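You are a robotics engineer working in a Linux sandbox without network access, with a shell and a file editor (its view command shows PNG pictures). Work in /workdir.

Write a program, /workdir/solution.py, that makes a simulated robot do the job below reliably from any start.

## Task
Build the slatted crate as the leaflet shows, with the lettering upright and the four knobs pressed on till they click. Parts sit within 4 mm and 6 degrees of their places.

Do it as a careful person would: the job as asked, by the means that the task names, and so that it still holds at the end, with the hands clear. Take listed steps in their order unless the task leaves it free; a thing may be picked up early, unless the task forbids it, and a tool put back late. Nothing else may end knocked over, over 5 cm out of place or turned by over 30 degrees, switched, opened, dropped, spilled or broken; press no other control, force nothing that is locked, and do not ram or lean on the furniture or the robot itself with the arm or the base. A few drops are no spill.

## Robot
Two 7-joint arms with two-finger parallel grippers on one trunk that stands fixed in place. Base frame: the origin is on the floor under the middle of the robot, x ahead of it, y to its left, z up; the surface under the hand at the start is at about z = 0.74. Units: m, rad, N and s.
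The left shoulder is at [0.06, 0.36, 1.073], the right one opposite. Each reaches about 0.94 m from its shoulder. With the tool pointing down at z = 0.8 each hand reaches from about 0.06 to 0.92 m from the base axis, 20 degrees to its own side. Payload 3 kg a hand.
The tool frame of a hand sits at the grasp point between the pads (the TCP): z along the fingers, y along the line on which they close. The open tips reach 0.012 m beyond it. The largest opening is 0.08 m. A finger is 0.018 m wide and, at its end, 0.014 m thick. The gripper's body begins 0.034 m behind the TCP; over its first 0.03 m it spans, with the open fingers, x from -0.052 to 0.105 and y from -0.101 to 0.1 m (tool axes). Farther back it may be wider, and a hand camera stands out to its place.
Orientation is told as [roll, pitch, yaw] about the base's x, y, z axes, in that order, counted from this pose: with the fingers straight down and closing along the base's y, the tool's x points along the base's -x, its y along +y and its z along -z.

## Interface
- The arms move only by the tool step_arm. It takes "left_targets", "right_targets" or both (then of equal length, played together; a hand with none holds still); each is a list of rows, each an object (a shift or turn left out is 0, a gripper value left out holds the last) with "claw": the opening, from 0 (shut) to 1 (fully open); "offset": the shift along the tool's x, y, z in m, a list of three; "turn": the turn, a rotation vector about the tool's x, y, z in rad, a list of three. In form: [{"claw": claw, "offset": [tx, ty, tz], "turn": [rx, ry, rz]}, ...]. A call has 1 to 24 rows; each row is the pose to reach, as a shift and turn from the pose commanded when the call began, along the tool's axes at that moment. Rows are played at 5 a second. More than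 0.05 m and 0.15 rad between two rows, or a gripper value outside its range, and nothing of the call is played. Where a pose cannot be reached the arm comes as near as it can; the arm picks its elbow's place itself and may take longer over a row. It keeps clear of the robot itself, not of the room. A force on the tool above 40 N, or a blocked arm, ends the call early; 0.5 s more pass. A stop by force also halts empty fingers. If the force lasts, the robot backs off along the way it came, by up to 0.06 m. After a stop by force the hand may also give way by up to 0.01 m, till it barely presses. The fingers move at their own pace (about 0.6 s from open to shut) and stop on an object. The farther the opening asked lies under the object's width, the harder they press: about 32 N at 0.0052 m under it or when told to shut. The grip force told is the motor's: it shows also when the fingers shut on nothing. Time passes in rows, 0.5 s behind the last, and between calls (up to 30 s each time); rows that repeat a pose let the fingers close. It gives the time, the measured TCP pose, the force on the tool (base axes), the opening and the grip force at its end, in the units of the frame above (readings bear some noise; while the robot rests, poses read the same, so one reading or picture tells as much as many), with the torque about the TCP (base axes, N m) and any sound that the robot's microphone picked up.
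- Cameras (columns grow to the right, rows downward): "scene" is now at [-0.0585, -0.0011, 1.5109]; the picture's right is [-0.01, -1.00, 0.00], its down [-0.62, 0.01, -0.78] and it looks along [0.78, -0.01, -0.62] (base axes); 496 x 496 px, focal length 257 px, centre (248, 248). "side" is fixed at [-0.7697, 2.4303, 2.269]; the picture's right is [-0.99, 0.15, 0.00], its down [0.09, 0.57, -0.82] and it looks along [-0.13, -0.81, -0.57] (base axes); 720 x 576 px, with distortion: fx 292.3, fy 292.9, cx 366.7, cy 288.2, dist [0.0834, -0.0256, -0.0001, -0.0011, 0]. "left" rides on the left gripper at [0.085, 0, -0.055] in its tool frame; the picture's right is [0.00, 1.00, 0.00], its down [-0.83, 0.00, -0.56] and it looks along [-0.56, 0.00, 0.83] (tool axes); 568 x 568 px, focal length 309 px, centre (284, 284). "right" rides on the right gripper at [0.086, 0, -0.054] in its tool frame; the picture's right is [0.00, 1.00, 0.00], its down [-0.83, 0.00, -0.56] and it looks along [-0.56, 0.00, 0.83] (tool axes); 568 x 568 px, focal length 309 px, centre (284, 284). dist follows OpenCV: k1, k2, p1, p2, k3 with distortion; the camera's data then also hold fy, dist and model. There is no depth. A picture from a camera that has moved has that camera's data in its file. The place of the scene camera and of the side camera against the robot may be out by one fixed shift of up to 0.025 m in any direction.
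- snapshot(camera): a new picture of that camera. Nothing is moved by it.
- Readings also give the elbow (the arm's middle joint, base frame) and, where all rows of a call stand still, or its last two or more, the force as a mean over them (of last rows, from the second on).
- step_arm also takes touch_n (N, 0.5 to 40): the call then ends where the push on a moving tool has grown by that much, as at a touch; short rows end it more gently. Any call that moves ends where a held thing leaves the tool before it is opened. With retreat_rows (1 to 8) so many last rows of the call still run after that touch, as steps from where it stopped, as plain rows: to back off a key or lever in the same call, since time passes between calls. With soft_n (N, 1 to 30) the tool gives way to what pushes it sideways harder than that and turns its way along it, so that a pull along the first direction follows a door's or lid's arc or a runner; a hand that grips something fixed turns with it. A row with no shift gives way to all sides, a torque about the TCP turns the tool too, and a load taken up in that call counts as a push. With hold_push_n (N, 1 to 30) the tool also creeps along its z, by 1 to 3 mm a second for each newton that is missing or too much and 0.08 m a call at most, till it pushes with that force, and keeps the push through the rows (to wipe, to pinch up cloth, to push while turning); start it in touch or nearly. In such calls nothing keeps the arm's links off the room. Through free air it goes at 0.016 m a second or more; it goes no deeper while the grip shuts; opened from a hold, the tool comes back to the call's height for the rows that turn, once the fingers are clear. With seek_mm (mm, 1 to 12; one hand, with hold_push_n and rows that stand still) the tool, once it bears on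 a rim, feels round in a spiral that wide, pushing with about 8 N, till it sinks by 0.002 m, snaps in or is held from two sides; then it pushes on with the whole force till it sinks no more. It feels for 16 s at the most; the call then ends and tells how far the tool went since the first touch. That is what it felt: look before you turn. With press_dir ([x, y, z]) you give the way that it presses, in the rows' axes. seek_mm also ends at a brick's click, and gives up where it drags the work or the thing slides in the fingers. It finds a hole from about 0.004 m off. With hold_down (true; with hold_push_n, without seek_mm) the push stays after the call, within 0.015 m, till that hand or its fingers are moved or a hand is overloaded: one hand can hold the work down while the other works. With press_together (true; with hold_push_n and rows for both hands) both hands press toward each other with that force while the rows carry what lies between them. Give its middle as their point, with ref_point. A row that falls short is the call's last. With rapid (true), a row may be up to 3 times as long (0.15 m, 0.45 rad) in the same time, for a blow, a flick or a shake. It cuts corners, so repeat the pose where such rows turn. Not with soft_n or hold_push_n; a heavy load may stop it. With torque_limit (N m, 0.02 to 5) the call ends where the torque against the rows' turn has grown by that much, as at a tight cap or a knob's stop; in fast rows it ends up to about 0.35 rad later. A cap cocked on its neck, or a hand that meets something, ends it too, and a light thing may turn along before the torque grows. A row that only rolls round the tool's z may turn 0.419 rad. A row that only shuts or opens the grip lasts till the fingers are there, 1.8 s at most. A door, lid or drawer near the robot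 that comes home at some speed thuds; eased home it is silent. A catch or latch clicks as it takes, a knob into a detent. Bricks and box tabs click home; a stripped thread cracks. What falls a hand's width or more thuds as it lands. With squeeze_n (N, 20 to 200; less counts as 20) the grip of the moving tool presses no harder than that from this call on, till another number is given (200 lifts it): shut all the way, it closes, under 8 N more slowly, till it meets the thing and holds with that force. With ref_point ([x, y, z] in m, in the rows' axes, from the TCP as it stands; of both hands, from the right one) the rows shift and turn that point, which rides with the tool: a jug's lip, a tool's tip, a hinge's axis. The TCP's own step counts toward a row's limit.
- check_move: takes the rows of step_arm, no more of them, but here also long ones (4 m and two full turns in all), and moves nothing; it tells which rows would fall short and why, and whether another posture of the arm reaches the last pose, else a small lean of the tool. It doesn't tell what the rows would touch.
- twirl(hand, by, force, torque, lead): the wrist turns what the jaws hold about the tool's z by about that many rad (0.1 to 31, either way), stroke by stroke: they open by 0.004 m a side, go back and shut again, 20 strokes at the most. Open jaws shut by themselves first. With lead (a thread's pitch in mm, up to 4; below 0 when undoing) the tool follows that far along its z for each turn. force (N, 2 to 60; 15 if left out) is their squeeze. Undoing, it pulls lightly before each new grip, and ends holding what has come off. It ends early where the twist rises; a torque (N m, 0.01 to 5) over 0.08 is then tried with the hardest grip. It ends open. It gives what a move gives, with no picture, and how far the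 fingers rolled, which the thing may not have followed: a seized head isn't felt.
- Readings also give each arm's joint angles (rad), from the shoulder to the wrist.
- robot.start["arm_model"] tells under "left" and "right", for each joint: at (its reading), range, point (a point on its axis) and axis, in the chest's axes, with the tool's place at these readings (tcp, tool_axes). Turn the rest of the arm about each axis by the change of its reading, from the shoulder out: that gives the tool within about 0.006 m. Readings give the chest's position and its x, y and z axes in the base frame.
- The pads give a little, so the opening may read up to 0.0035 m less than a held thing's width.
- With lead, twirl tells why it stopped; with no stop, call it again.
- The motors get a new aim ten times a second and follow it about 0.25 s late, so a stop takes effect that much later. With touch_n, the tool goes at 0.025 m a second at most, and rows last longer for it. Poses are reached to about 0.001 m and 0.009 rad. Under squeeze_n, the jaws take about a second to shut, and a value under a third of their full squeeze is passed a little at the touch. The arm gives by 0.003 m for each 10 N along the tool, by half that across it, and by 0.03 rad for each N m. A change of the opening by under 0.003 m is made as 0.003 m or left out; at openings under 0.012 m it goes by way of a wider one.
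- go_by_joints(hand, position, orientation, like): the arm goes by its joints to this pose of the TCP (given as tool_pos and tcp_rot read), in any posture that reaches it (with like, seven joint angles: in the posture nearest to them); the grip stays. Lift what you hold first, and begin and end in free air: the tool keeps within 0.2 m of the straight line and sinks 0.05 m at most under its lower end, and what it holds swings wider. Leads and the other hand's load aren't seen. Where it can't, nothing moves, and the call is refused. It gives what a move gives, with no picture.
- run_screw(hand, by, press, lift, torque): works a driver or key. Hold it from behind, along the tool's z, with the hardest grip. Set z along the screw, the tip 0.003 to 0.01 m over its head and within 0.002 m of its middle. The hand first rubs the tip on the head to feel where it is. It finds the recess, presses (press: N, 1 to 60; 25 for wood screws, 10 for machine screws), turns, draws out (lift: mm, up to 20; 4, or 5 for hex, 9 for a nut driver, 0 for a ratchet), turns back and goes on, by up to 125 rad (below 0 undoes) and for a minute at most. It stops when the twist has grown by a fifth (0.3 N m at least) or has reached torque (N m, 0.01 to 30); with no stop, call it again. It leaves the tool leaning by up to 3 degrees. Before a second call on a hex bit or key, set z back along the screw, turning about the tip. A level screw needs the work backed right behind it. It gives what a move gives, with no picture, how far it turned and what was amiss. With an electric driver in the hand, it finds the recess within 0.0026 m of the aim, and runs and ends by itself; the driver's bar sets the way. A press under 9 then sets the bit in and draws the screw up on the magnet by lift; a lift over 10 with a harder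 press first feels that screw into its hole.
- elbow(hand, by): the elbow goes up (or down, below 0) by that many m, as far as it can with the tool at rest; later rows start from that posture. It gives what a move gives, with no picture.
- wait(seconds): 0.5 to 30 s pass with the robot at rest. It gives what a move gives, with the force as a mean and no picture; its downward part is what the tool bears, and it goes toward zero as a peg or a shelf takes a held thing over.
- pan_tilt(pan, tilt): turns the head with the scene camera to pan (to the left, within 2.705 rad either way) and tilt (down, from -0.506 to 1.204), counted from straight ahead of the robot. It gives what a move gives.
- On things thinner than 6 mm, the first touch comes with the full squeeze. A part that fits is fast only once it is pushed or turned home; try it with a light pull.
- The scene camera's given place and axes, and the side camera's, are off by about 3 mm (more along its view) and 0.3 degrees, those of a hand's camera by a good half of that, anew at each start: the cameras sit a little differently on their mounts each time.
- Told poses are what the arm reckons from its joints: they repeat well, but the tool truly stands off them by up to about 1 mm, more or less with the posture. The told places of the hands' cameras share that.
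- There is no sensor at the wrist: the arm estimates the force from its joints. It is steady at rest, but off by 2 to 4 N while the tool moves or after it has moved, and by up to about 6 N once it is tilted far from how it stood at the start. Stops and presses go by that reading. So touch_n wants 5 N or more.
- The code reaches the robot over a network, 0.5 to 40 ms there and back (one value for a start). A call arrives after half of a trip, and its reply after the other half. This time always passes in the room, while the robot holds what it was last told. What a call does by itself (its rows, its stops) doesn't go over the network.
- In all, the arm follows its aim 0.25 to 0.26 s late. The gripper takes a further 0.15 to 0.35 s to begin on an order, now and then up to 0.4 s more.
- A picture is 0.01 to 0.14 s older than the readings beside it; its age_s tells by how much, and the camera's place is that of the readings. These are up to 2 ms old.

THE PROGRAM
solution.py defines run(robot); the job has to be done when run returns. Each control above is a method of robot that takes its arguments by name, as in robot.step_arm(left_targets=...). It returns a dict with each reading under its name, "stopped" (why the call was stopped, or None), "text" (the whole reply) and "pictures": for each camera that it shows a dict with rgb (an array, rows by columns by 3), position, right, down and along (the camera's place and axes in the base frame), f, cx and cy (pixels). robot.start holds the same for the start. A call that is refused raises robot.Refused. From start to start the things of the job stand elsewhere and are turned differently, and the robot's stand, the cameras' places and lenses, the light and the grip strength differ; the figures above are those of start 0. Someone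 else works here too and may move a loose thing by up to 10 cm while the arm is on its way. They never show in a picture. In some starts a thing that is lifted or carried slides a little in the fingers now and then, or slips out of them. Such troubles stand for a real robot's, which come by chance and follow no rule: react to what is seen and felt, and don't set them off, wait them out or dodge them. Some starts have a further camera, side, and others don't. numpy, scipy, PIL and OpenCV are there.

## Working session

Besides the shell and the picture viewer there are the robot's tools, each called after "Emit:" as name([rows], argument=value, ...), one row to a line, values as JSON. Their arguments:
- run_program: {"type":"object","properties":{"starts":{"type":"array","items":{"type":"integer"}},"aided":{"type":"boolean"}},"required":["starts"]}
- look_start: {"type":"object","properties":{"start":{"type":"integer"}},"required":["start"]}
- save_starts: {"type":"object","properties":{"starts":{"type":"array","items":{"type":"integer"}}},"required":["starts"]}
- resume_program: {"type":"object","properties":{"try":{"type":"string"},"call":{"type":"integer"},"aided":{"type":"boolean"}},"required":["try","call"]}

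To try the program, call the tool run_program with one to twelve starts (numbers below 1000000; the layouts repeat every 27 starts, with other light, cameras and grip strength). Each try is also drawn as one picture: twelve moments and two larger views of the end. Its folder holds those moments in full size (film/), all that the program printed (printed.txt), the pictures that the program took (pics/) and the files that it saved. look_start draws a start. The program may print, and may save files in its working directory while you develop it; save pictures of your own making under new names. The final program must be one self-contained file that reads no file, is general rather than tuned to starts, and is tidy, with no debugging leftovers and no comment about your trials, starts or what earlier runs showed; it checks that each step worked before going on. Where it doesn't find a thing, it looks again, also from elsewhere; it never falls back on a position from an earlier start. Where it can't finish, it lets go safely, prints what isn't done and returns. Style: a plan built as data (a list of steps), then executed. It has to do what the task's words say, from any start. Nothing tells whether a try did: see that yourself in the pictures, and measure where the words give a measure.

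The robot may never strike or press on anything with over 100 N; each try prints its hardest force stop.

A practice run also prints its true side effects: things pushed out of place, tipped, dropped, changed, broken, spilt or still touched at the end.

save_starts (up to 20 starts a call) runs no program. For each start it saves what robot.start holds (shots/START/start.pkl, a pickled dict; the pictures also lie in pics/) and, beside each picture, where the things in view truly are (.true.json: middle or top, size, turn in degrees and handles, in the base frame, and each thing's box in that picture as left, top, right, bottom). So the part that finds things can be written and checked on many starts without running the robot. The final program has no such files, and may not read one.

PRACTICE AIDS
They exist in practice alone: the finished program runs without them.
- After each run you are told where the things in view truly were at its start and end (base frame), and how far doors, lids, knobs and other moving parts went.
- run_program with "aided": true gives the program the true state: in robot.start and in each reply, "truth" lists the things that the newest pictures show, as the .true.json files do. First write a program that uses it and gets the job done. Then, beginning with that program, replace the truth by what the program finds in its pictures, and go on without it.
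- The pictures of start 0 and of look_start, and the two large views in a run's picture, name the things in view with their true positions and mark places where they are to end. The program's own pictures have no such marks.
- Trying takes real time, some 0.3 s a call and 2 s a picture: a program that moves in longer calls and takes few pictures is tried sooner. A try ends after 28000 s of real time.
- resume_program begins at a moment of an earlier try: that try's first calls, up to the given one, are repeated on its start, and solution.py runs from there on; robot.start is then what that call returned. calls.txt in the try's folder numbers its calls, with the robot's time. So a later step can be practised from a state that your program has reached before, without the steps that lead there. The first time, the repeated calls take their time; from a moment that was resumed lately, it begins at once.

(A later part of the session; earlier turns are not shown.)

```bash
cd /workdir && grep -n "in SLOTS\]" src/*.py && wc -l src/*.py
```

```text
src/c_scene.py:70:        return [body for body in self.bodies if body.kind in SLOTS]
src/c_scene.py:99:        colours = [colour_support(views, body, blockers) for body in group if body.kind not in SLOTS]
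src/c_scene.py:100:        colours = [share for share in colours if share is not None] or [group[0].kind in SLOTS]
   353 src/a_geometry.py
   288 src/b_vision.py
   132 src/b_vision2.py
   223 src/c_scene.py
   149 src/d_arm.py
   548 src/e_planning.py
   574 src/f_skills.py
    43 src/g_plan.py
    83 src/z_debug.py
  2393 total
```

```bash
cd /workdir && cat src/a_geometry.py src/b_vision.py
```

```text
"""Build the slatted crate: posts, plain slats, green slats, carrying bars, knobs.

Parts are found by colour in the hand cameras' pictures and measured by fitting their edges.
The job is a list of steps (see make_plan); each step is checked by touch and sight.
"""
import heapq
import itertools
from collections import namedtuple
from contextlib import suppress
from functools import lru_cache, partial

import cv2
import numpy as np
from scipy.spatial import cKDTree
from scipy.spatial.transform import Rotation

MM = 0.001
DEG = np.pi / 180
TABLE_Z = 0.74
UP = np.array([0.0, 0.0, 1.0])
NUDGES = np.array([[0, 0], [1, 0], [-1, 0], [0, 1], [0, -1]])


class Trouble(Exception):
    """A step did not go as it should."""


class OutOfReach(Trouble):
    """A hand cannot get where it should."""


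class Dropped(Trouble):
    """A hand has lost its load."""


# ---------------------------------------------------------------- poses

def shift(x=0.0, y=0.0, z=0.0):
    pose = np.eye(4)
    pose[:3, 3] = x, y, z
    return pose


def turn(x=0.0, y=0.0, z=0.0):
    pose = np.eye(4)
    pose[:3, :3] = cv2.Rodrigues(np.array([x, y, z], float))[0]
    return pose


def inv(pose):
    out = np.eye(4)
    out[:3, :3] = pose[:3, :3].T
    out[:3, 3] = -pose[:3, 3] @ pose[:3, :3]
    return out


def apply(pose, points):
    return np.asarray(points) @ pose[:3, :3].T + pose[:3, 3]


def spread(poses, points):
    """The points at each of the poses."""
    return points @ poses[:, :3, :3].transpose(0, 2, 1) + poses[:, None, :3, 3]


def from_twist(twist):
    return shift(*twist[:3]) @ turn(*twist[3:])


def to_twist(pose):
    return np.r_[pose[:3, 3], Rotation.from_matrix(pose[:3, :3]).as_rotvec()]


def between(a, b, share):
    """The pose that share of the way from a to b."""
    return a @ from_twist(to_twist(inv(a) @ b) * share)


def raised(pose, height):
    return shift(z=height) @ pose


def yaw_of(pose):
    return np.arctan2(pose[1, 0], pose[0, 0])


def wrap(angle):
    return (angle + np.pi) % (2 * np.pi) - np.pi


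def norm(vectors):
    return np.linalg.norm(vectors, axis=-1)


def unit(vectors):
    return vectors / np.maximum(norm(vectors), 1e-12)[..., None]


def ramp(value, low, high):
    return np.clip((value - low) / (high - low), 0, 1)


class Frame:
    """A pose, told in the frame that carries it (the base frame if there is none)."""

    def __init__(self, pose, parent=None):
        self.pose, self.parent = pose, parent

    @property
    def world(self):
        return self.pose if self.parent is None else self.parent.world @ self.pose

    def chain(self):
        return [self] + (self.parent.chain() if self.parent else [])

    def attach(self, parent):
        world = self.world
        self.parent, self.pose = parent, world if parent is None else inv(parent.world) @ world


def restore(poses):
    for frame, pose in poses.items():
        frame.pose = pose


# ---------------------------------------------------------------- shapes (given in mm)

class Shape:
    """Points along a thing's edges, to match with pictures, and boxes that make up its bulk."""

    def __init__(self, colour, edges, boxes, holes=(), spacing=3.0):
        self.colour = colour
        self.boxes, self.holes = (np.reshape(rows, (-1, 3, 2)).transpose(0, 2, 1) * MM for rows in (boxes, holes))
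        rows = []
        for a, b, normal_a, normal_b in edges:
            count = max(1, int(norm(b - a) / spacing))
            for share in (np.arange(count) + 0.5) / count:
                rows.append([(a + (b - a) * share) * MM, (b - a) / count * MM, normal_a, normal_b])
        self.points, self.steps, self.normal_a, self.normal_b = np.reshape(rows, (-1, 4, 3)).transpose(1, 0, 2)
        self.sharp = (self.normal_a * self.normal_b).sum(1) < np.cos(40 * DEG)
        self.skin = np.vstack([self.box_skin(low, high, 2 * spacing * MM) for low, high in self.boxes])
        self.core = np.vstack([self.box_skin(low + 1.5 * MM, high - 1.5 * MM, 2 * spacing * MM)
                               for low, high in self.boxes])
        self.low, self.high = self.skin.min(0), self.skin.max(0)
        self.middle = (self.low + self.high) / 2
        self.corners = np.array(list(itertools.product(*zip(self.low, self.high))))

    @staticmethod
    def box_skin(low, high, spacing):
        axes = [np.linspace(a, b, int(np.ceil((b - a) / spacing)) + 1) for a, b in zip(low, high)]
        grid = np.stack(np.meshgrid(*axes), -1).reshape(-1, 3)
        return grid[(np.isclose(grid, low) | np.isclose(grid, high)).any(1)]


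def oblong(x0, x1, y0, y1, z):
    return np.array([[x0, y0, z], [x1, y0, z], [x1, y1, z], [x0, y1, z]], float)


def square(half, z, x=0.0, y=0.0):
    return oblong(x - half, x + half, y - half, y + half, z)


def circle(radius, z, x=0.0, sides=20):
    angle = np.arange(sides) * 2 * np.pi / sides
    return np.c_[x + radius * np.cos(angle), radius * np.sin(angle), np.full(sides, float(z))]


def solid(*rings):
    """Edges (ends and the normals of both faces) of the solid through these anticlockwise rings."""
    axis = unit(rings[-1].mean(0) - rings[0].mean(0))
    count = len(rings[0])
    walls = [unit(np.cross(np.roll(a, -1, 0) - a, b - a)) for a, b in zip(rings, rings[1:])]
    faces = [[-axis] * count] + walls + [[axis] * count]
    edges = []
    for level, ring in enumerate(rings):
        for i in range(count):
            edges.append((ring[i], ring[(i + 1) % count], faces[level][i], faces[level + 1][i]))
            if level < len(walls):
                edges.append((ring[i], rings[level + 1][i], walls[level][i - 1], walls[level][i]))
    return edges


def rim(ring, facing=UP):
    """Edges of a hole in a face; they show whenever that face does."""
    return [(a, b, facing, -facing) for a, b in zip(ring, np.roll(ring, -1, 0))]


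def block(x0, x1, y0, y1, z0, z1):
    return solid(oblong(x0, x1, y0, y1, z0), oblong(x0, x1, y0, y1, z1))


CORNERS = [(x, y) for x in (-108, 108) for y in (-73, 73)]
SLAT_SLOTS = [shift(0, y * MM, 26 * MM) for y in (-57, -19, 19, 57)]
SLOTS = {'post rack': [shift(x * MM, 0, 24 * MM) for x in (-99, -33, 33, 99)],
         'long rack': SLAT_SLOTS, 'short rack': SLAT_SLOTS}


def floor_shape():
    bulk = (-126, 126, -91, 91, 0, 24)
    edges = block(*bulk)
    for x, y in CORNERS:
        edges += rim(square(8.3, 24, x, y))
    for y in (-52.5, -17.5, 17.5, 52.5):
        edges += [(np.array([-90, y + side * 2, 24]), np.array([90, y + side * 2, 24]), UP, np.array([0, -side, 0]))
                  for side in (-1, 1)]
    return Shape('light', edges, [bulk], [(x - 10, x + 10, y - 10, y + 10, 0, 24) for x, y in CORNERS])


def post_shape():
    edges = solid(square(6, -21), square(8, -18), square(8, 0))
    edges += solid(circle(5, 89), circle(5, 110.5), circle(3.3, 113))
    boxes = [(-7.5, 7.5, -7.5, 7.5, -21, 0), (-7, 7, -7, 7, 0, 88), (-4.5, 4.5, -4.5, 4.5, 88, 113)]
    for x, y in itertools.product((-8.25, 8.25), repeat=2):
        edges += solid(square(4.75, 0, x, y), square(4.75, 86, x, y), square(3.55, 89, x, y))
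        boxes.append((x - 4.75, x + 4.75, y - 4.75, y + 4.75, 0, 88))
    return Shape('light', edges, boxes)


def slat_shape(colour, half):
    quarter = [(half, 20), (half - 1.2, 22), (half - 19.5, 22), (half - 24, 17)]
    upper = quarter + [(-x, z) for x, z in quarter[::-1]]
    outline = upper + [(-x, -z) for x, z in upper]
    edges = solid(*[np.array([(x, y, z) for x, z in outline], float) for y in (3, -3)])
    return Shape(colour, edges, [(-half, half, -3, 3, -17, 17), (-half, 20 - half, -3, 3, -22, 22),
                                 (half - 20, half, -3, 3, -22, 22)])


def bar_shape():
    bulk = (-90, 90, -13, 13, -6, 6)
    edges = block(*bulk)
    for x, side in itertools.product((-73, 73), (-1, 1)):
        edges += rim(circle(5.9, 6 * side, x), side * UP)
    return Shape('wood', edges, [bulk])


def knob_shape():
    profile = [(11, -10.5), (11.7, -10.2), (12, -9.5), (12, 6.7), (11.2, 8.7), (9.2, 9.5)]
    edges = solid(*[circle(radius, z, sides=28) for radius, z in profile])
    edges += rim(circle(5.3, -10.5), -UP)
    return Shape('green', edges, [(-11, 11, -5, 5, -10.5, 10), (-5, 5, -11, 11, -10.5, 10),
                                  (-8.5, 8.5, -8.5, 8.5, -10.5, 10)], [(-5, 5, -5, 5, -11, 4)], spacing=2.0)


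def rack_shape(kind, half_x, half_y, height, slot_x, slot_y):
    bulk = (-half_x, half_x, -half_y, half_y, 0, height)
    holes = [(x - slot_x, x + slot_x, y - slot_y, y + slot_y, 0, height) for x, y in np.array(SLOTS[kind])[:, :2, 3] / MM]
    return Shape('wood', sum((rim(oblong(*hole[:4], height)) for hole in holes), block(*bulk)), [bulk], holes)


def leaflet_shape():
    """A board that leans back on its stand; the origin is in the middle of its lower edge."""
    steps = [(8.75 * i + 4, 150, -210, 210, 24 * i, 24 * (i + 1)) for i in range(12)]
    face = np.array([[0, 210, 2], [0, -210, 2], [104, -210, 286], [104, 210, 286]], float)
    return Shape('white', rim(face, np.array([-0.94, 0, 0.34])), steps, spacing=8.0)


SHAPES = {
    'floor': floor_shape(), 'post': post_shape(), 'bar': bar_shape(), 'knob': knob_shape(),
    'long plain slat': slat_shape('light', 100), 'long green slat': slat_shape('green', 100),
    'short plain slat': slat_shape('light', 65), 'short green slat': slat_shape('green', 65),
    'post rack': rack_shape('post rack', 125, 26, 24, 9, 9),
    'long rack': rack_shape('long rack', 110, 70, 16, 101.5, 3.5),
    'short rack': rack_shape('short rack', 75, 70, 16, 66.5, 3.5), 'leaflet': leaflet_shape(),
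    'leaflet edge': Shape('white', [], [(0, 30, -210, 210, -1, 3)], spacing=8.0),
    'finger': Shape('white', [], [(-9, 9, 0, 15, -7, 12), (-10, 10, 9, 21, -15, -7), (-11, 11, 12, 27, -34, -15)]),
    'palm': Shape('white', [], [(-19, 19, -101, 101, -60, -34), (-28, 28, -101, 101, -105, -60),
                                (-52, -18, -17, 17, -83, -43), (-44, 44, -90, 90, -150, -105),
                                (-46, 46, -46, 46, -285, -150)], spacing=5.0),
    'camera': Shape('white', [], [(75, 111, -13, 13, -84, -48), (55, 80, -6, 6, -88, -68),
                                  (28, 55, -6, 6, -100, -79)]),
}


class Body(Frame):
    """A thing of a known shape. Parts in a rack or in the crate have it as their parent."""

    def __init__(self, kind, pose, parent=None):
        super().__init__(pose, parent)
        self.kind = kind

    @property
    def shape(self):
        return SHAPES[self.kind]

    @property
    def middle(self):
        return apply(self.world, self.shape.middle)

    @property
    def skin(self):
        return apply(self.world, self.shape.skin)

    def levelled(self, pose):
        """The pose nearest to the given one in which the body rests on the table."""
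        pose = self.unrolled(pose)
        rising = pose[2, :3]
        pose = pose @ turn(*np.cross(unit(rising * (np.abs(rising) == np.abs(rising).max())), rising))
        return raised(pose, TABLE_Z - apply(pose, self.shape.points)[:, 2].min())

    def unrolled(self, pose):
        """A knob on its side is taken to have its x axis on top."""
        rolls = self.kind == 'knob' and abs(pose[2, 2]) < 0.7
        return pose @ turn(z=np.arctan2(pose[2, 1], pose[2, 0])) if rolls else pose

    def apart(self, a, b):
        """How far the body's corners lie apart at two poses."""
        return norm(apply(a, self.shape.corners) - apply(b, self.shape.corners)).max()


def within(bodies, points, margin=0.0):
    """Which points lie in one of the bodies."""
    inside = np.zeros(points.shape[:-1], bool)
    for body in bodies:
        local = apply(inv(body.world), points)[..., None, :]
        in_bulk, in_hole = (((local > boxes[:, 0] - margin) & (local < boxes[:, 1] + margin)).all(-1).any(-1)
                            for boxes in (body.shape.boxes, body.shape.holes))
        inside |= in_bulk & ~in_hole
    return inside


def clashes(shape, poses, bodies):
    """At which of the poses a part would be sunk in the table or in other bodies."""
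    points = spread(poses, shape.core[np.linspace(0, len(shape.core) - 1, 40).astype(int)])
    return (points[..., 2].min(1) < TABLE_Z - 2.5 * MM) | (within(bodies, points).mean(1) > 0.17)


def spins(kind):
    """The turns about its upright that leave a part as it was."""
    count = {'post': 4, 'knob': 12}.get(kind, 2)
    return [turn(z=2 * np.pi * i / count) for i in range(count)]


def crate_places(spots, height, yaw=0.0):
    return [shift(x * MM, y * MM, height * MM) @ turn(z=yaw) for x, y in spots]


LONG_SIDES, SHORT_SIDES = [(0, -73), (0, 73)], [(-108, 0), (108, 0)]
# The parts in the leaflet's order, with their poses on the crate's floor.
PLACES = {
    'post': crate_places(CORNERS, 24),
    'long plain slat': crate_places(LONG_SIDES, 46), 'short plain slat': crate_places(SHORT_SIDES, 46, np.pi / 2),
    'long green slat': crate_places(LONG_SIDES, 90), 'short green slat': crate_places(SHORT_SIDES, 90, np.pi / 2),
    'bar': crate_places(SHORT_SIDES, 119, np.pi / 2), 'knob': crate_places(CORNERS, 135.5),
}


def as_delivered(kind):
    """A thing as it stands on the table, followed by what it holds."""
    thing = Body(kind, shift(z=TABLE_Z - SHAPES[kind].low[2]))
    if kind == 'post rack':
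        return [thing] + [Body('post', slot, thing) for slot in SLOTS[kind]]
    kinds = [kind.replace('rack', colour + ' slat') for colour in ('plain', 'plain', 'green', 'green')]
    return [thing] + [Body(slat, slot, thing) for slat, slot in zip(kinds, SLOTS.get(kind, []))]


# ---------------------------------------------------------------- pictures

NOMINAL_MOUNT = shift(0.085, 0, -0.055) @ turn(y=-np.arctan2(85, 125)) @ turn(z=np.pi / 2)


def finger_bodies(tool, opening):
    return [Body('finger', turn(z=angle) @ shift(y=opening / 2), tool) for angle in (0, np.pi)]


def hand_bodies(tool, opening):
    return finger_bodies(tool, opening) + [Body('palm', np.eye(4), tool), Body('camera', np.eye(4), tool)]


def out_of_sight(camera, points, blockers, owner=None):
    """Which points lie behind the blockers, or so near their outline that edges would mix."""
    covered = np.zeros(len(points), bool)
    for body in blockers:
        to_body = inv(body.world)
        eye = apply(to_body, camera)
        rays = apply(to_body, points) - eye
        rays[np.abs(rays) < 1e-9] = 1e-9
        margin = -1.3 * MM if body is owner else 1.0 * MM
        low, high = body.shape.boxes[:, 0] - margin - eye, body.shape.boxes[:, 1] + margin - eye
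        a, b = low[:, None] / rays, high[:, None] / rays
        enter, leave = np.minimum(a, b).max(2), np.maximum(a, b).min(2)
        covered |= ((enter < leave) & (leave > 0) & (enter < 1 - 2 * MM / norm(rays))).any(0)
    return covered


class View:
    """A picture of a hand's camera, with a map for each colour that tells the things apart."""

    def __init__(self, picture, tool, mount, hands):
        self.tool, self.mount = tool, mount
        self.focal, self.centre = picture['f'], np.array([picture['cx'], picture['cy']]) - 0.5
        self.hands = hands
        rgb = np.asarray(picture['rgb'], np.float32)
        self.image = cv2.GaussianBlur(rgb, (0, 0), 0.7)
        self.clear = self.mask_without(self.hands)
        self.colours = self.sort_colours(rgb)

    @property
    def camera(self):
        return self.tool.pose @ self.mount.pose

    def project(self, points):
        local = apply(inv(self.camera), points)
        depth = np.maximum(local[..., 2], 1e-4)
        return local[..., :2] / depth[..., None] * self.focal + self.centre, depth

    @staticmethod
    def read(layer, pixels):
        """A layer's values at a 2-D array of pixel positions; zero outside the picture."""
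        return cv2.remap(layer, np.clip(pixels, -9, 9999).astype(np.float32), None, cv2.INTER_LINEAR)

    def mask_without(self, bodies):
        mask = np.ones(self.image.shape[:2], np.uint8)
        for body in bodies:
            for box in body.shape.boxes:
                pixels, depth = self.project(apply(body.world, list(itertools.product(*box.T))))
                if depth.min() > 0.005:
                    cv2.fillConvexPoly(mask, cv2.convexHull(np.clip(pixels, -9999, 9999).astype(np.int32)), 0)
        return cv2.erode(mask, np.ones((5, 5), np.uint8)).astype(np.float32)

    def sort_colours(self, rgb):
        """Colours are judged against the red table's, which cancels cast and exposure."""
        level = np.log(cv2.GaussianBlur(rgb, (0, 0), 1.2) + 6)
        red, warm, bright = level[..., 0] - level[..., 1], level[..., 1] - level[..., 2], level[..., 1]
        reddish = (red > 0.22) & (red - warm > 0.2)
        if reddish.sum() < 500:
            reddish = red - warm >= np.percentile(red - warm, 99)
        red = red / max(np.median(red[reddish]), 0.25)
        warm, bright = warm - np.median(warm[reddish]), bright - np.median(bright[reddish])
        tinted = ramp(warm, 0.06, 0.14)
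        green = cv2.morphologyEx(ramp(-red, 0.25, 0.6) * ramp(warm, -0.07, 0.02), cv2.MORPH_CLOSE, np.ones((7, 7)))
        wood = tinted * ramp(red, -0.2, 0.05)
        maps = {'green': green, 'wood': wood, 'light': wood * ramp(bright, 0.0, 0.45),
                'table': (1 - tinted) * ramp(red, 0.25, 0.5), 'part': np.maximum(green, wood),
                'white': (1 - tinted) * ramp(-red, -0.4, -0.2) * ramp(bright, 0.2, 0.6)}
        return {name: layer.astype(np.float32) for name, layer in maps.items()}

    def hidden(self, points, blockers, owner=None):
        if len(points) == 0 or len(blockers) == 0:
            return np.zeros(len(points), bool)
        pixels, depth = self.project(points)
        corners, corner_depth = self.project(np.array([apply(body.world, body.shape.corners) for body in blockers]))
        overlap = (corners.min(1) < pixels.max(0) + 4) & (corners.max(1) > pixels.min(0) - 4)
        near = itertools.compress(blockers, overlap.all(1) & (corner_depth.min(1) < depth.max()))
        return out_of_sight(self.camera[:3, 3], points, near, owner)

    def visible_edges(self, body, blockers):
        """Indices of the body's edge points that should show in this picture."""
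        shape = body.shape
        towards = apply(inv(body.world), self.camera[:3, 3]) - shape.points
        front_a, front_b = (towards * shape.normal_a).sum(1) > 0, (towards * shape.normal_b).sum(1) > 0
        points = apply(body.world, shape.points)
        pixels, _ = self.project(points)
        inside = ((pixels > 8) & (pixels < np.array(self.image.shape[1::-1]) - 9)).all(1)
        index = np.flatnonzero(((front_a != front_b) | (front_a & shape.sharp)) & inside)
        return index[~self.hidden(points[index], list(blockers) + self.hands, body)]

    def seek_edges(self, pixels, across, reach):
        """For each point: how far across lies the likeliest edge (pixels), and its contrast."""
        offsets = np.arange(-2 * reach - 1.5, 2 * reach + 1.6, 0.5)
        line = pixels[:, None] + offsets[:, None] * across[:, None]
        along = across[:, None, ::-1] * [1, -1]
        profile = sum(self.read(self.image, line + side * along) for side in (-1.5, 0, 1.5)) / 3
        slope = norm(profile[:, 2:] - profile[:, :-2])
        left, here, right = slope[:, :-2], slope[:, 1:-1], slope[:, 2:]
        place = offsets[2:-2] + 0.25 * (right - left) / np.maximum(2 * here - left - right, 1e-6)
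        contrast = here / (norm(profile[:, 2:-2]) + 40) * ((here > left) & (here >= right))
        best = np.argmax(contrast / (contrast + 0.1) * np.exp(-0.5 * (offsets[2:-2] / reach) ** 2), 1)
        rows = np.arange(len(pixels))
        return np.clip(place[rows, best], -99, 99), contrast[rows, best]


# ---------------------------------------------------------------- fitting shapes to pictures

def slack(moves, turns):
    """How far a pose may be off: mm along and degrees about each of its own axes."""
    return np.r_[np.broadcast_to(moves, 3) * MM, np.broadcast_to(turns, 3) * DEG]


def match_edges(view, body, index, reach):
    """Edge points, their misfit in pixels, its change as they move, their weight and contrast."""
    pose, camera = body.world, view.camera
    points = apply(pose, body.shape.points[index])
    pixels, depth = view.project(points)
    along = view.project(points + body.shape.steps[index] @ pose[:3, :3].T)[0] - pixels
    across = unit(along)[:, ::-1] * [1, -1]
    misfit, contrast = view.seek_edges(pixels, across, reach)
    change = np.c_[across * view.focal, -(across * (pixels - view.centre)).sum(1)] / depth[:, None]
    return points, misfit, change @ camera[:3, :3].T, np.minimum(norm(along) / 6, 1.5), contrast


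def fit(views, bodies, free, blockers=(), reaches=(4, 2.5, 1.5, 1, 1)):
    """Moves the free frames ({frame: slack}) till the bodies' edges lie on those in the pictures."""
    column = {frame: slice(6 * i, 6 * i + 6) for i, frame in enumerate(free)}
    begun = {frame: frame.pose for frame in free}
    stiffness = np.concatenate(list(free.values())) ** -2.0
    blockers = list(dict.fromkeys([*bodies, *blockers]))
    seen = []
    for stage, reach in enumerate(np.repeat(reaches, 2)):
        if stage % 6 == 0:
            seen = [(view, body, view.visible_edges(body, blockers)) for view in views for body in bodies]
        drift = np.concatenate([to_twist(inv(begun[frame]) @ frame.pose) for frame in free])
        normal, pull = np.diag(stiffness), -stiffness * drift
        for view, body, index in seen:
            if len(index) == 0:
                continue
            points, misfit, change, weight, contrast = match_edges(view, body, index, reach)
            weight = weight * ramp(contrast, 0.008, 0.06) / (1 + (misfit / (0.5 * reach)) ** 2) ** 2
            jacobian = np.zeros((len(index), len(pull)))
            movers = [(frame, frame.world, 1) for frame in body.chain()]
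            for frame, pose, sign in movers + [(view.tool, view.tool.pose, -1), (view.mount, view.camera, -1)]:
                if frame in column:
                    lever = np.cross(points - pose[:3, 3], change)
                    jacobian[:, column[frame]] += sign * np.c_[change @ pose[:3, :3], lever @ pose[:3, :3]]
            normal += jacobian.T @ (jacobian * weight[:, None])
            pull += jacobian.T @ (weight * misfit)
        step = np.linalg.solve(normal, pull)
        for frame in free:
            frame.pose = frame.pose @ from_twist(step[column[frame]])


def edge_support(views, bodies, blockers=()):
    """The share of the bodies' visible edges that show where they should; less if one of many pictures has them all."""
    blockers = list(dict.fromkeys([*bodies, *blockers]))
    found, expected = 0.0, dict.fromkeys(views, 0.0)
    for view, body in itertools.product(views, bodies):
        index = view.visible_edges(body, blockers)
        if len(index):
            _, misfit, _, weight, contrast = match_edges(view, body, index, 1)
            found += (weight * (np.abs(misfit) < 1) * ramp(contrast, 0.01, 0.03)).sum()
            expected[view] += weight.sum()
    total = sum(expected.values())
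    return found / (1 + total + (len(views) > 2) * max(0, 5 * max(expected.values()) - 4 * total))


def colour_support(views, body, blockers=()):
    """The share of the body's bulk that has its colour in the pictures; None if none of it shows."""
    shape = body.shape
    points = apply(body.world, shape.core)
    others = [other for other in blockers if other is not body]
    found = expected = 0.0
    for view in views:
        pixels = view.project(points)[0][None]
        shows = view.read(view.clear, pixels)[0] * ~view.hidden(points, others)
        found += (shows * view.read(view.colours[shape.colour.replace('light', 'wood')], pixels)[0]).sum()
        expected += shows.sum()
    return found / expected if expected > 0.08 * len(points) else None


# ---------------------------------------------------------------- finding things on the table

class Overview:
    """Pictures laid over each other as seen from above, without the things that are known already."""

    CELL = 3 * MM
    ORIGIN = np.array([0.36, -0.78])
    SIZE = (250, 540)

    def __init__(self, views, known=()):
        self.views, self.layers = views, {}
        self.masks = [view.clear * view.mask_without(known) for view in views]
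        self.places = np.stack(np.indices(self.SIZE), -1) * self.CELL + self.ORIGIN

    def readings(self, colour, height):
        """For each picture: its colour map at that height, and how much it counts at each place."""
        points = np.dstack([self.places, np.full(self.SIZE, height)])
        for view, mask in zip(self.views, self.masks):
            pixels, _ = view.project(points)
            rays = view.camera[:3, 3] - points
            yield view.read(view.colours[colour], pixels), view.read(mask, pixels) / (rays ** 2).sum(2) ** 2

    def layer(self, colour, height):
        key = colour, round(height / MM)
        if key not in self.layers:
            values, weights = map(np.array, zip(*self.readings(colour, height)))
            self.layers[key] = ((values * weights).sum(0) / (weights.sum(0) + 1)).astype(np.float32)
        return self.layers[key]

    def pattern(self, bodies):
        """What the bodies look like from above: (colour, height, stencil) for each level."""
        centre = bodies[0].middle[:2]
        radius = max(norm(apply(body.world, body.shape.corners)[:, :2] - centre).max() for body in bodies)
        half = 3 * int(radius / self.CELL + 6) + 1
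        tops = [(apply(body.world, list(itertools.product(*box.T))), body.shape.colour)
                for body in bodies for box in body.shape.boxes]
        label = np.zeros((2 * half + 1, 2 * half + 1), np.uint8)
        levels = []
        for corners, colour in sorted(tops, key=lambda top: top[0][:, 2].max()):
            height = corners[:, 2].max()
            level = next((old for old in levels if old[0] == colour and height - old[1] < 6 * MM), (colour, height))
            levels += [level] * (level not in levels)
            outline = np.round((corners[:, 1::-1] - centre[::-1]) / MM + half).astype(np.int32)
            cv2.fillConvexPoly(label, cv2.convexHull(outline), levels.index(level) + 1)
        pattern = []
        for number, (colour, height) in enumerate(levels, 1):
            inside = label == number
            alike = np.isin(label, [i for i, level in enumerate(levels, 1) if level[0] == colour])
            if number == 1 and len(bodies) > 1:
                colour, inside, alike = 'part', label > 0, label > 0
            around = cv2.dilate(inside.astype(np.uint8), np.ones((21, 21), np.uint8)).astype(bool) & ~alike
            if inside.sum() > 60 and around.sum() > 60:
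                pattern.append((colour, height, (inside / inside.sum() - around / around.sum()).astype(np.float32)))
        return pattern

    def find(self, bodies, turns, count=3, allowed=1.0):
        """The likeliest poses of bodies[0], with the rest riding on it, shifted and turned on the table."""
        pattern = self.pattern(bodies)
        best, best_turn = np.full(self.SIZE, -1.0), np.zeros(self.SIZE)
        for angle in turns:
            score = 0
            for colour, height, stencil in pattern:
                size = len(stencil)
                spin = cv2.getRotationMatrix2D((size // 2, size // 2), angle / DEG, 1)
                kernel = cv2.resize(cv2.warpAffine(stencil, spin, (size, size)), (size // 3, size // 3),
                                    interpolation=cv2.INTER_AREA) * 9 / len(pattern)
                score = score + cv2.filter2D(self.layer(colour, height), -1, kernel, borderType=cv2.BORDER_CONSTANT)
            best_turn[score > best] = angle
            best = np.maximum(best, score)
        best = best * allowed
        centred = shift(*-bodies[0].middle[:2]) @ bodies[0].world
        found = []
        for _ in range(count):
            cell = np.unravel_index(np.argmax(best), self.SIZE)
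            found.append((best[cell], shift(*self.places[cell]) @ turn(z=best_turn[cell]) @ centred))
            best[norm(self.places - self.places[cell]) < 20 * MM] = -1
        return found

    def table(self):
        red = np.max([values * (weights > 1) for values, weights in self.readings('table', TABLE_Z)], 0)
        red = cv2.morphologyEx((red > 0.5).astype(np.uint8), cv2.MORPH_OPEN, np.ones((9, 9), np.uint8))
        centre, size, angle = cv2.minAreaRect(self.places[red > 0].astype(np.float32))
        across = (angle + 90 * (size[0] > size[1]) + 90) % 180 - 90
        return Table(shift(*centre, TABLE_Z) @ turn(z=across * DEG), np.sort(size) / 2)


class Table(namedtuple('Table', 'pose half')):
    """The table's top; its x axis points to the wall behind it."""

    def inset(self, points):
        """How far the points lie inside the table's edge."""
        local = (points[..., :2] - self.pose[:2, 3]) @ self.pose[:2, :2]
        return (self.half - np.abs(local)).min(-1)
```

```bash
cd /workdir && cat src/b_vision2.py src/c_scene.py
```

```text
# ---------------------------------------------------------------- finding a part in any pose

class Traces:
    """The edges and the colour in a picture that the known things do not account for."""

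    BINS = 12

    def __init__(self, view, known, colour):
        self.view = view
        image = np.clip(70 * np.log(view.image / 20 + 1), 0, 255).astype(np.uint8)
        dx, dy = (cv2.Sobel(image, cv2.CV_32F, *order) for order in ((1, 0), (0, 1)))
        slant = np.arctan2(2 * (dx * dy).sum(2), (dx ** 2 - dy ** 2).sum(2)) / 2 + np.pi / 2
        edges = (cv2.Canny(image, 14, 24, L2gradient=True) > 0) & (view.clear > 0)
        explained = np.full(edges.shape, np.nan, np.float32)
        for body in known:
            index = view.visible_edges(body, known)
            points, steps = body.shape.points[index], body.shape.steps[index]
            for a, b in zip(*(view.project(apply(body.world, points + side * steps))[0] for side in (-0.5, 0.5))):
                cv2.line(explained, np.int32(a.round()), np.int32(b.round()), np.arctan2(*(b - a)[::-1]), 2)
        edges &= ~(np.abs(np.sin(slant - explained)) < 0.4)
        self.distances = np.array([
            cv2.distanceTransform(np.uint8(~edges | (np.abs(np.sin(slant - angle)) > 0.27)), cv2.DIST_L2, 3)
            for angle in np.arange(self.BINS) * np.pi / self.BINS])
        alike = [body for body in known if (body.shape.colour, colour) in ((colour, colour), ('light', 'wood'))]
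        tint = cv2.morphologyEx(view.colours[colour], cv2.MORPH_CLOSE, np.ones((7, 7), np.uint8))
        self.tint = cv2.GaussianBlur(tint * (0.65 + 0.35 * view.mask_without(alike)), (0, 0), 1.5)
        self.shows = np.pad(view.clear[1:-1, 1:-1], 1)

    def cells(self, pixels):
        return tuple(np.clip(pixels[..., i] + 0.5, 0, self.shows.shape[1 - i] - 1).astype(np.int32) for i in (1, 0))

    def colour_at(self, points):
        cells = self.cells(self.view.project(points)[0])
        return np.array([(self.tint[cells] * self.shows[cells]).sum(1), self.shows[cells].sum(1)])

    def edges_at(self, shape, index, poses, blur):
        eyes = np.einsum('ni,nij->nj', self.view.camera[:3, 3] - poses[:, :3, 3], poses[:, :3, :3])
        front_a, front_b = (eyes @ normal[index].T > (normal * shape.points).sum(1)[index]
                            for normal in (shape.normal_a, shape.normal_b))
        pixels = self.view.project(spread(poses, shape.points[index]))[0]
        along = self.view.project(spread(poses, (shape.points + shape.steps)[index]))[0] - pixels
        bins = np.round(np.arctan2(along[..., 1], along[..., 0]) * self.BINS / np.pi).astype(np.int32) % self.BINS
        cells = self.cells(pixels)
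        weight = ((front_a != front_b) + 0.4 * (front_a & front_b & shape.sharp[index])) * self.shows[cells]
        return np.array([(weight / (1 + (self.distances[(bins, *cells)] / blur) ** 2)).sum(1), weight.sum(1)])


class Hunt:
    """Finds a part that lies anyhow: many guesses are improved and thinned out in turns."""

    def __init__(self, views, shape, known):
        self.shape, self.known = shape, known
        self.traces = [Traces(view, known, shape.colour) for view in views]
        self.chance = np.random.default_rng(0)

    @staticmethod
    def share(counts):
        found, expected = sum(counts)
        return found / (expected + 0.15 * expected.max() + 1e-6)

    def colour(self, poses, count):
        points = spread(poses, self.shape.core[np.linspace(0, len(self.shape.core) - 1, count).astype(int)])
        return self.share(trace.colour_at(points) for trace in self.traces)

    def score(self, poses, count=140, blur=1.5):
        index = np.linspace(0, len(self.shape.points) - 1, count).astype(int)
        return self.colour(poses, count // 2) * self.share(trace.edges_at(self.shape, index, poses, blur)
                                                           for trace in self.traces)

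    def jolted(self, poses, size):
        extent = (self.shape.high - self.shape.low) ** 2
        jolts = self.chance.normal(0, size, (len(poses), 6)) * (self.chance.random((len(poses), 6)) < 0.5)
        change = np.tile(np.eye(4), (len(poses), 1, 1))
        change[:, :3, :3] = Rotation.from_rotvec(2.5 * jolts[:, 3:] / np.sqrt(extent.sum() - extent)).as_matrix()
        change[:, :3, 3] = jolts[:, :3] * (1 + 2 * (extent > 0.01))
        return poses @ shift(*self.shape.middle) @ change @ shift(*-self.shape.middle)

    def strewn(self, relief, centre, radius, count=200000):
        """Poses round the centre, each about on top of what stands there."""
        shape, chance = self.shape, self.chance
        turns = (Rotation.from_rotvec(chance.uniform(0, 2 * np.pi, (count, 1)) * UP)
                 * Rotation.create_group('O')[chance.integers(24, size=count)])
        poses = np.tile(shift(*centre), (count, 1, 1))
        poses[:, :3, :3] = turns.as_matrix()
        poses[:, :2, 3] += chance.normal(0, radius / 2, (count, 2))
        poses = self.jolted(poses @ shift(*-shape.middle), 12 * MM)
        poses[:, 2, 3] -= np.quantile(relief.gaps(spread(poses, chance.choice(shape.core, 12))), 0.1, 1)
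        return poses[(np.abs(poses[:, 2, :3]) @ (shape.high - shape.low) < 0.14) & (poses[:, 2, 3] < TABLE_Z + 0.2)]

    def best(self, poses):
        poses = poses[np.argsort(-self.colour(poses, 8))[:20000]]
        for blur, keep, points in ((6, 2500, 40), (4, 600, 60), (2.5, 150, 90), (1.5, 50, 140)):
            scores = self.score(poses, points, blur) * ~clashes(self.shape, poses, self.known)
            order = np.argsort(-scores)
            bins = np.c_[poses[order, :3, 3] / 0.01, np.abs(poses[order, 2, :3]) * 4].round()
            order = order[np.sort(np.unique(bins, axis=0, return_index=True)[1])[:keep]]
            poses, scores = poses[order], scores[order]
            for _ in range(int(60 / blur)):
                trials = self.jolted(poses, 0.8 * blur * MM)
                gains = self.score(trials, points, blur)
                poses[gains > scores], scores = trials[gains > scores], np.maximum(gains, scores)
        return poses[np.argsort(-scores)[:6]]


def face_picture(views, pose, half_x, half_y):
    """The brightness of an oblong round the pose, a pixel to the mm, as seen from its z; None if it faces away."""
    facing = [unit(view.camera[:3, 3] - pose[:3, 3]) @ pose[:3, 2] for view in views]
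    xs, ys = np.meshgrid(np.arange(-half_x, half_x + 1), np.arange(half_y, -half_y - 1, -1))
    points = apply(pose, np.dstack([xs, ys, 0 * xs]) * MM)
    pictures = [view.read(view.image, view.project(points)[0]).mean(2) * share ** 2
                for view, share in zip(views, facing) if share > 0.25]
    return sum(pictures) if pictures else None


def uprightness(views, part):
    """Above zero if the part's z points to its top, as told by a knob's hole or a slat's lettering."""
    if part.kind == 'knob':
        ends = [face_picture(views, part.world @ turn(x=angle) @ shift(z=10 * MM), 7, 7) for angle in (0, np.pi)]
        top, bottom = (0.7 if end is None else cv2.blur(end, (3, 3))[5:10, 5:10].min() / max(np.quantile(end, 0.7), 0.01)
                       for end in ends)
        return top - bottom
    if part.kind == 'long green slat':
        word = cv2.putText(np.zeros((60, 400), np.uint8), 'HUERTALLO', (0, 50), cv2.FONT_HERSHEY_TRIPLEX, 2, 255, 3)
        left, top, width, height = cv2.boundingRect(word)
        word = cv2.resize(word[top:top + height, left:left + width], (122, 14), interpolation=cv2.INTER_AREA)
        faces = [face_picture(views, part.world @ spin @ turn(x=np.pi / 2) @ shift(z=3 * MM), 70, 13)
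                 for spin in spins(part.kind)]
        return sum(sign * cv2.matchTemplate(np.float32(face), np.float32(word[::sign, ::sign]), cv2.TM_CCOEFF_NORMED).max()
                   for face in faces if face is not None for sign in (1, -1))
    return 1.0 if part.kind == 'post' else part.world[2, 2]


# ---------------------------------------------------------------- what is known of the scene

IN_SLOT = slack((0.3, 2, 0.05), (6, 0.02, 0.2))
IN_HOLE = slack((1, 1, 0.05), (2, 2, 6))
BETWEEN_ARMS = slack(1, 0.1)
POSTURE = slack(0.4, 0.05)
FIXTURES = ('floor', 'leaflet', 'post rack', 'long rack', 'short rack')
LOOSE = ('bar',) * 2 + ('knob',) * 4


def resting(pose):
    """The slack of a thing that rests so: it may slide and turn on what carries it."""
    upright = np.abs(pose[2, :3]) == np.abs(pose[2, :3]).max()
    return slack(np.where(upright, 0.3, 10), np.where(upright, 5, 0.1))


class Relief:
    """The height of whatever stands at each place; behind and beside the table stand walls."""

    CELL = 1.5 * MM
    ORIGIN = np.array([0.36, -0.96])
    SIZE = (540, 1280)

    def __init__(self, bodies, table):
        self.heights = np.full(self.SIZE, 2.0 if table else TABLE_Z, np.float32)
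        self.widened = {}
        if table:
            back, side = table.half + (0.005, 0.18)
            self.paint(apply(table.pose, oblong(-1, back, -side, side, 0)))
        self.walls, self.heights = self.heights, np.full(self.SIZE, TABLE_Z, np.float32)
        boxes = [apply(body.world, list(itertools.product(*box.T))) for body in bodies for box in body.shape.boxes]
        for corners in sorted(boxes, key=lambda corners: corners[:, 2].max()):
            self.paint(corners)

    def cells(self, points):
        return np.round((points[..., :2] - self.ORIGIN) / self.CELL).astype(np.int32)

    def paint(self, corners):
        outline = cv2.convexHull(self.cells(corners)[:, ::-1].copy())
        cv2.fillConvexPoly(self.heights, outline, float(corners[:, 2].max()))

    def gap(self, points, margin):
        return self.gaps(points, margin).min(-1)

    def gaps(self, points, margin=0):
        """The height of each point over anything that stands within margin of it."""
        size = 2 * round(margin / self.CELL) + 1
        if size not in self.widened:
            disc = cv2.getStructuringElement(cv2.MORPH_ELLIPSE, (size, size))
            self.widened[size] = np.maximum(cv2.dilate(self.heights, disc), self.walls)
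        cells = np.clip(self.cells(points), 0, np.array(self.SIZE) - 1)
        return points[..., 2] - self.widened[size][cells[..., 0], cells[..., 1]]


class Scene:
    def __init__(self):
        self.bodies, self.table = [], None

    def all(self, kind):
        return [body for body in self.bodies if body.kind == kind]

    @property
    def floor(self):
        return self.all('floor')[0]

    @property
    def racks(self):
        return [body for body in self.bodies if body.kind in SLOTS]

    def loose(self):
        return [body for body in self.bodies if body.parent is None and body.kind not in FIXTURES]

    def racks_for(self, kind):
        return self.all(kind.split()[0] + ' rack')

    def vacant(self, holder, kind):
        """The free places for parts of that kind in a rack or in the crate."""
        taken = [part.pose[:3, 3] for part in self.group(holder)[1:]]
        places = SLOTS.get(holder.kind, PLACES[kind])
        return [place for place in places if all(norm(place[:3, 3] - spot) > 8 * MM for spot in taken)]

    def group(self, root):
        """A thing and the parts that sit in it."""
        return [root] + [body for body in self.bodies if body.parent is root]

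    def others(self, bodies):
        return [body for body in self.bodies if body not in bodies]

    def relief(self, without=(), extra=()):
        return Relief(self.others(without) + list(extra), self.table)

    def likeness(self, views, group):
        """How well edges and colours bear out that these bodies are where they are thought to be."""
        if group[0].kind not in FIXTURES and clashes(group[0].shape, group[0].world[None], self.others(group))[0]:
            return 0.0
        blockers = [*self.others(group), *group]
        colours = [colour_support(views, body, blockers) for body in group if body.kind not in SLOTS]
        colours = [share for share in colours if share is not None] or [group[0].kind in SLOTS]
        worst = np.quantile(colours, 0.3 * (group[0].kind == 'floor'))
        return edge_support(views, group, blockers) * (np.mean(colours) + worst) / 2

    def best_fit(self, views, bodies, free, frame, starts):
        """Fits with the frame begun at each of these poses and keeps the best; gives its likeness."""
        begun, results = {other: other.pose for other in free}, []
        for start in starts:
            restore({**begun, frame: start})
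            fit(views, bodies, free, self.bodies)
            results.append((self.likeness(views, bodies), {other: other.pose for other in free}))
        likeness, poses = max(results, key=lambda result: result[0])
        restore(poses)
        return likeness

    def fit_lengthwise(self, views, part, free, frame):
        """Tries the part at places along its length, of which its long edges tell nothing; gives its likeness."""
        axis = (inv(frame.world) @ part.world)[:3, np.argmax(part.shape.high)]
        steps = np.arange(-21, 22, 3) * MM
        starts = [frame.pose @ shift(*axis * step) for step in steps[np.abs(steps) < part.shape.high.max() / 3]]
        return self.best_fit(views, [part], free, frame, starts)

    def fit_held(self, views, part, free, grip):
        """Fits a part in the fingers. If it fits clearly better a way off, it has slid there."""
        plain = self.best_fit(views, [part], free, grip, [grip.pose])
        unmoved = {frame: frame.pose for frame in free}
        for size in (1, 0.5, 0.25, 2, 1, 0.5, 0.25):
            jolts = [from_twist(sign * size * row) for row in np.diag(free[grip]) for sign in (1, -1)]
            self.best_fit(views, [part], free, grip, [grip.pose] + [grip.pose @ jolt for jolt in jolts])
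            likeness = self.fit_lengthwise(views, part, free, grip)
            if likeness > 0.7 and size == 0.25:
                break
        if likeness < 1.08 * plain:
            restore(unmoved)

    def settle(self, views, group, poses, watcher=None):
        """Fits a thing on the table, with what it holds; gives its likeness. Parts have play in a rack."""
        root = group[0]
        free = {root: resting(poses[0]), **({watcher.tool: BETWEEN_ARMS} if watcher else {})}
        on_table = root.kind in FIXTURES or root.apart(poses[0], root.levelled(poses[0])) < 2.5 * MM
        likeness = self.best_fit(views, group, free, root, map(root.levelled, poses) if on_table else poses)
        upright = {part: part.pose for part in group[1:] if root.kind in SLOTS}
        play, axis = (IN_HOLE, 'z') if root.kind == 'post rack' else (IN_SLOT, 'x')
        if upright and 0.2 < likeness < 0.8:
            for part, pose in upright.items():
                askew = [pose @ shift(z=-16 * MM) @ turn(**{axis: a * DEG}) @ shift(z=16 * MM) for a in (0, 6, -6)]
                self.best_fit(views, [part], {part: play}, part, askew)
            likeness = self.best_fit(views, group, {**free, **dict.fromkeys(upright, play)}, root, [root.pose])
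            restore(upright)
        return likeness

    def locate(self, views, group):
        """Looks all over the table for a thing that stands upright. Tells whether it is found."""
        root, before = group[0], group[0].pose
        overview = Overview(views, self.others(group))
        on_table = self.table.inset(overview.places)
        if root.kind == 'leaflet':
            score, root.pose = overview.find(as_delivered('leaflet edge'), np.arange(-30, 31, 2) * DEG, 1,
                                             on_table > 0.06)[0]
            fit(views, group, {root: resting(root.pose) * 2}, self.bodies, reaches=(10, 6, 3, 2, 1))
            return score > 0.2
        turns = [0] if root.kind == 'knob' else np.arange(0, 360 if len(group) > 1 else 180, 3) * DEG
        found = overview.find(group, turns, 5 if len(group) > 1 else 2, on_table > 0)
        if self.settle(views, group, [pose for _, pose in found]) > 0.25:
            if self.settle(views, group, [root.pose @ shift(*step) for step in NUDGES * 3 * MM]) > 0.35:
                return True
        root.pose = before
        return False

    def confirm(self, views, root, guesses=()):
        """Measures a thing anew where it is thought to be. Tells whether it is there."""
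        group, before, watcher = self.group(root), root.pose, views[1] if len(views) == 2 else None
        likeness = self.settle(views, group, [before, *guesses], watcher)
        for distance, angle in ((3 * MM, 0), (5 * MM, 2 * DEG), (5 * MM, -2 * DEG), (2 * MM, 0)):
            if likeness < 0.72:
                nearby = [root.pose @ shift(*step) @ turn(z=angle) for step in NUDGES * distance]
                likeness = self.settle(views, group, [root.pose] + nearby, watcher)
        if root.kind not in FIXTURES:
            likeness = self.fit_lengthwise(views, root, {root: resting(root.pose)}, root)
        if likeness < 0.45:
            root.pose = before
        return likeness >= 0.45

    def discover(self, views, kind):
        """Adds a thing of that kind that is not known yet, if the pictures show one."""
        group = as_delivered(kind)
        found = self.locate(views, group)
        if found:
            self.bodies += group
        return found

    def track_down(self, views, part, radius):
        """Looks for a missing part in any pose round where it was; gives the likeness of the best find."""
        holders = self.racks_for(part.kind) + [self.floor] * (part.kind != 'knob')
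        berths = [(holder, place) for holder in holders for place in self.vacant(holder, part.kind)]
        hunt = Hunt(views, part.shape, self.bodies)
        guesses = [*hunt.best(hunt.strewn(self.relief(self.all('leaflet')), part.middle, radius)),
                   *(holder.pose @ place for holder, place in berths)]
        overview = Overview(views, self.bodies)
        for attitude in (np.eye(4), turn(x=np.pi / 2)):
            guesses += [pose for _, pose in overview.find([Body(part.kind, part.levelled(attitude))],
                                                          np.arange(0, 360, 4) * DEG, 3,
                                                          self.table.inset(overview.places) > 0)]
        self.best_fit(views, [part], {part: slack(8, 8)}, part, guesses)
        self.fit_lengthwise(views, part, {part: slack(8, 8)}, part)
        pose = part.pose @ turn(x=np.pi * (uprightness(views, part) < 0))
        free = {part: slack(8, 8), **{view.tool: POSTURE for view in views}}
        likeness = self.best_fit(views, [part], free, part, [pose, part.levelled(pose)])
        part.pose = part.unrolled(part.pose)
        for (holder, place), spin in itertools.product(berths, spins(part.kind)):
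            if part.apart(part.world, holder.pose @ place @ spin) < (3.5 if holder is self.floor else 7) * MM:
                part.parent, part.pose = holder, place
        return likeness

    def calibrate(self, views):
        """Fits everything at once, which also tells how the cameras sit on the hands."""
        things = self.others(self.all('leaflet'))
        free = {body: slack((10, 10, 0.01), (0.01, 0.01, 5)) for body in things if body.parent is None}
        for body in free:
            body.pose = body.levelled(body.pose)
        free.update({view.mount: slack(2, 0.2) for view in views})
        fit(views, things, free, self.bodies, reaches=(6, 4, 3, 2, 1.5))
        free.update({view.tool: POSTURE for view in views})
        fit(views, things, free, self.bodies, reaches=(1.5, 1, 1))
```

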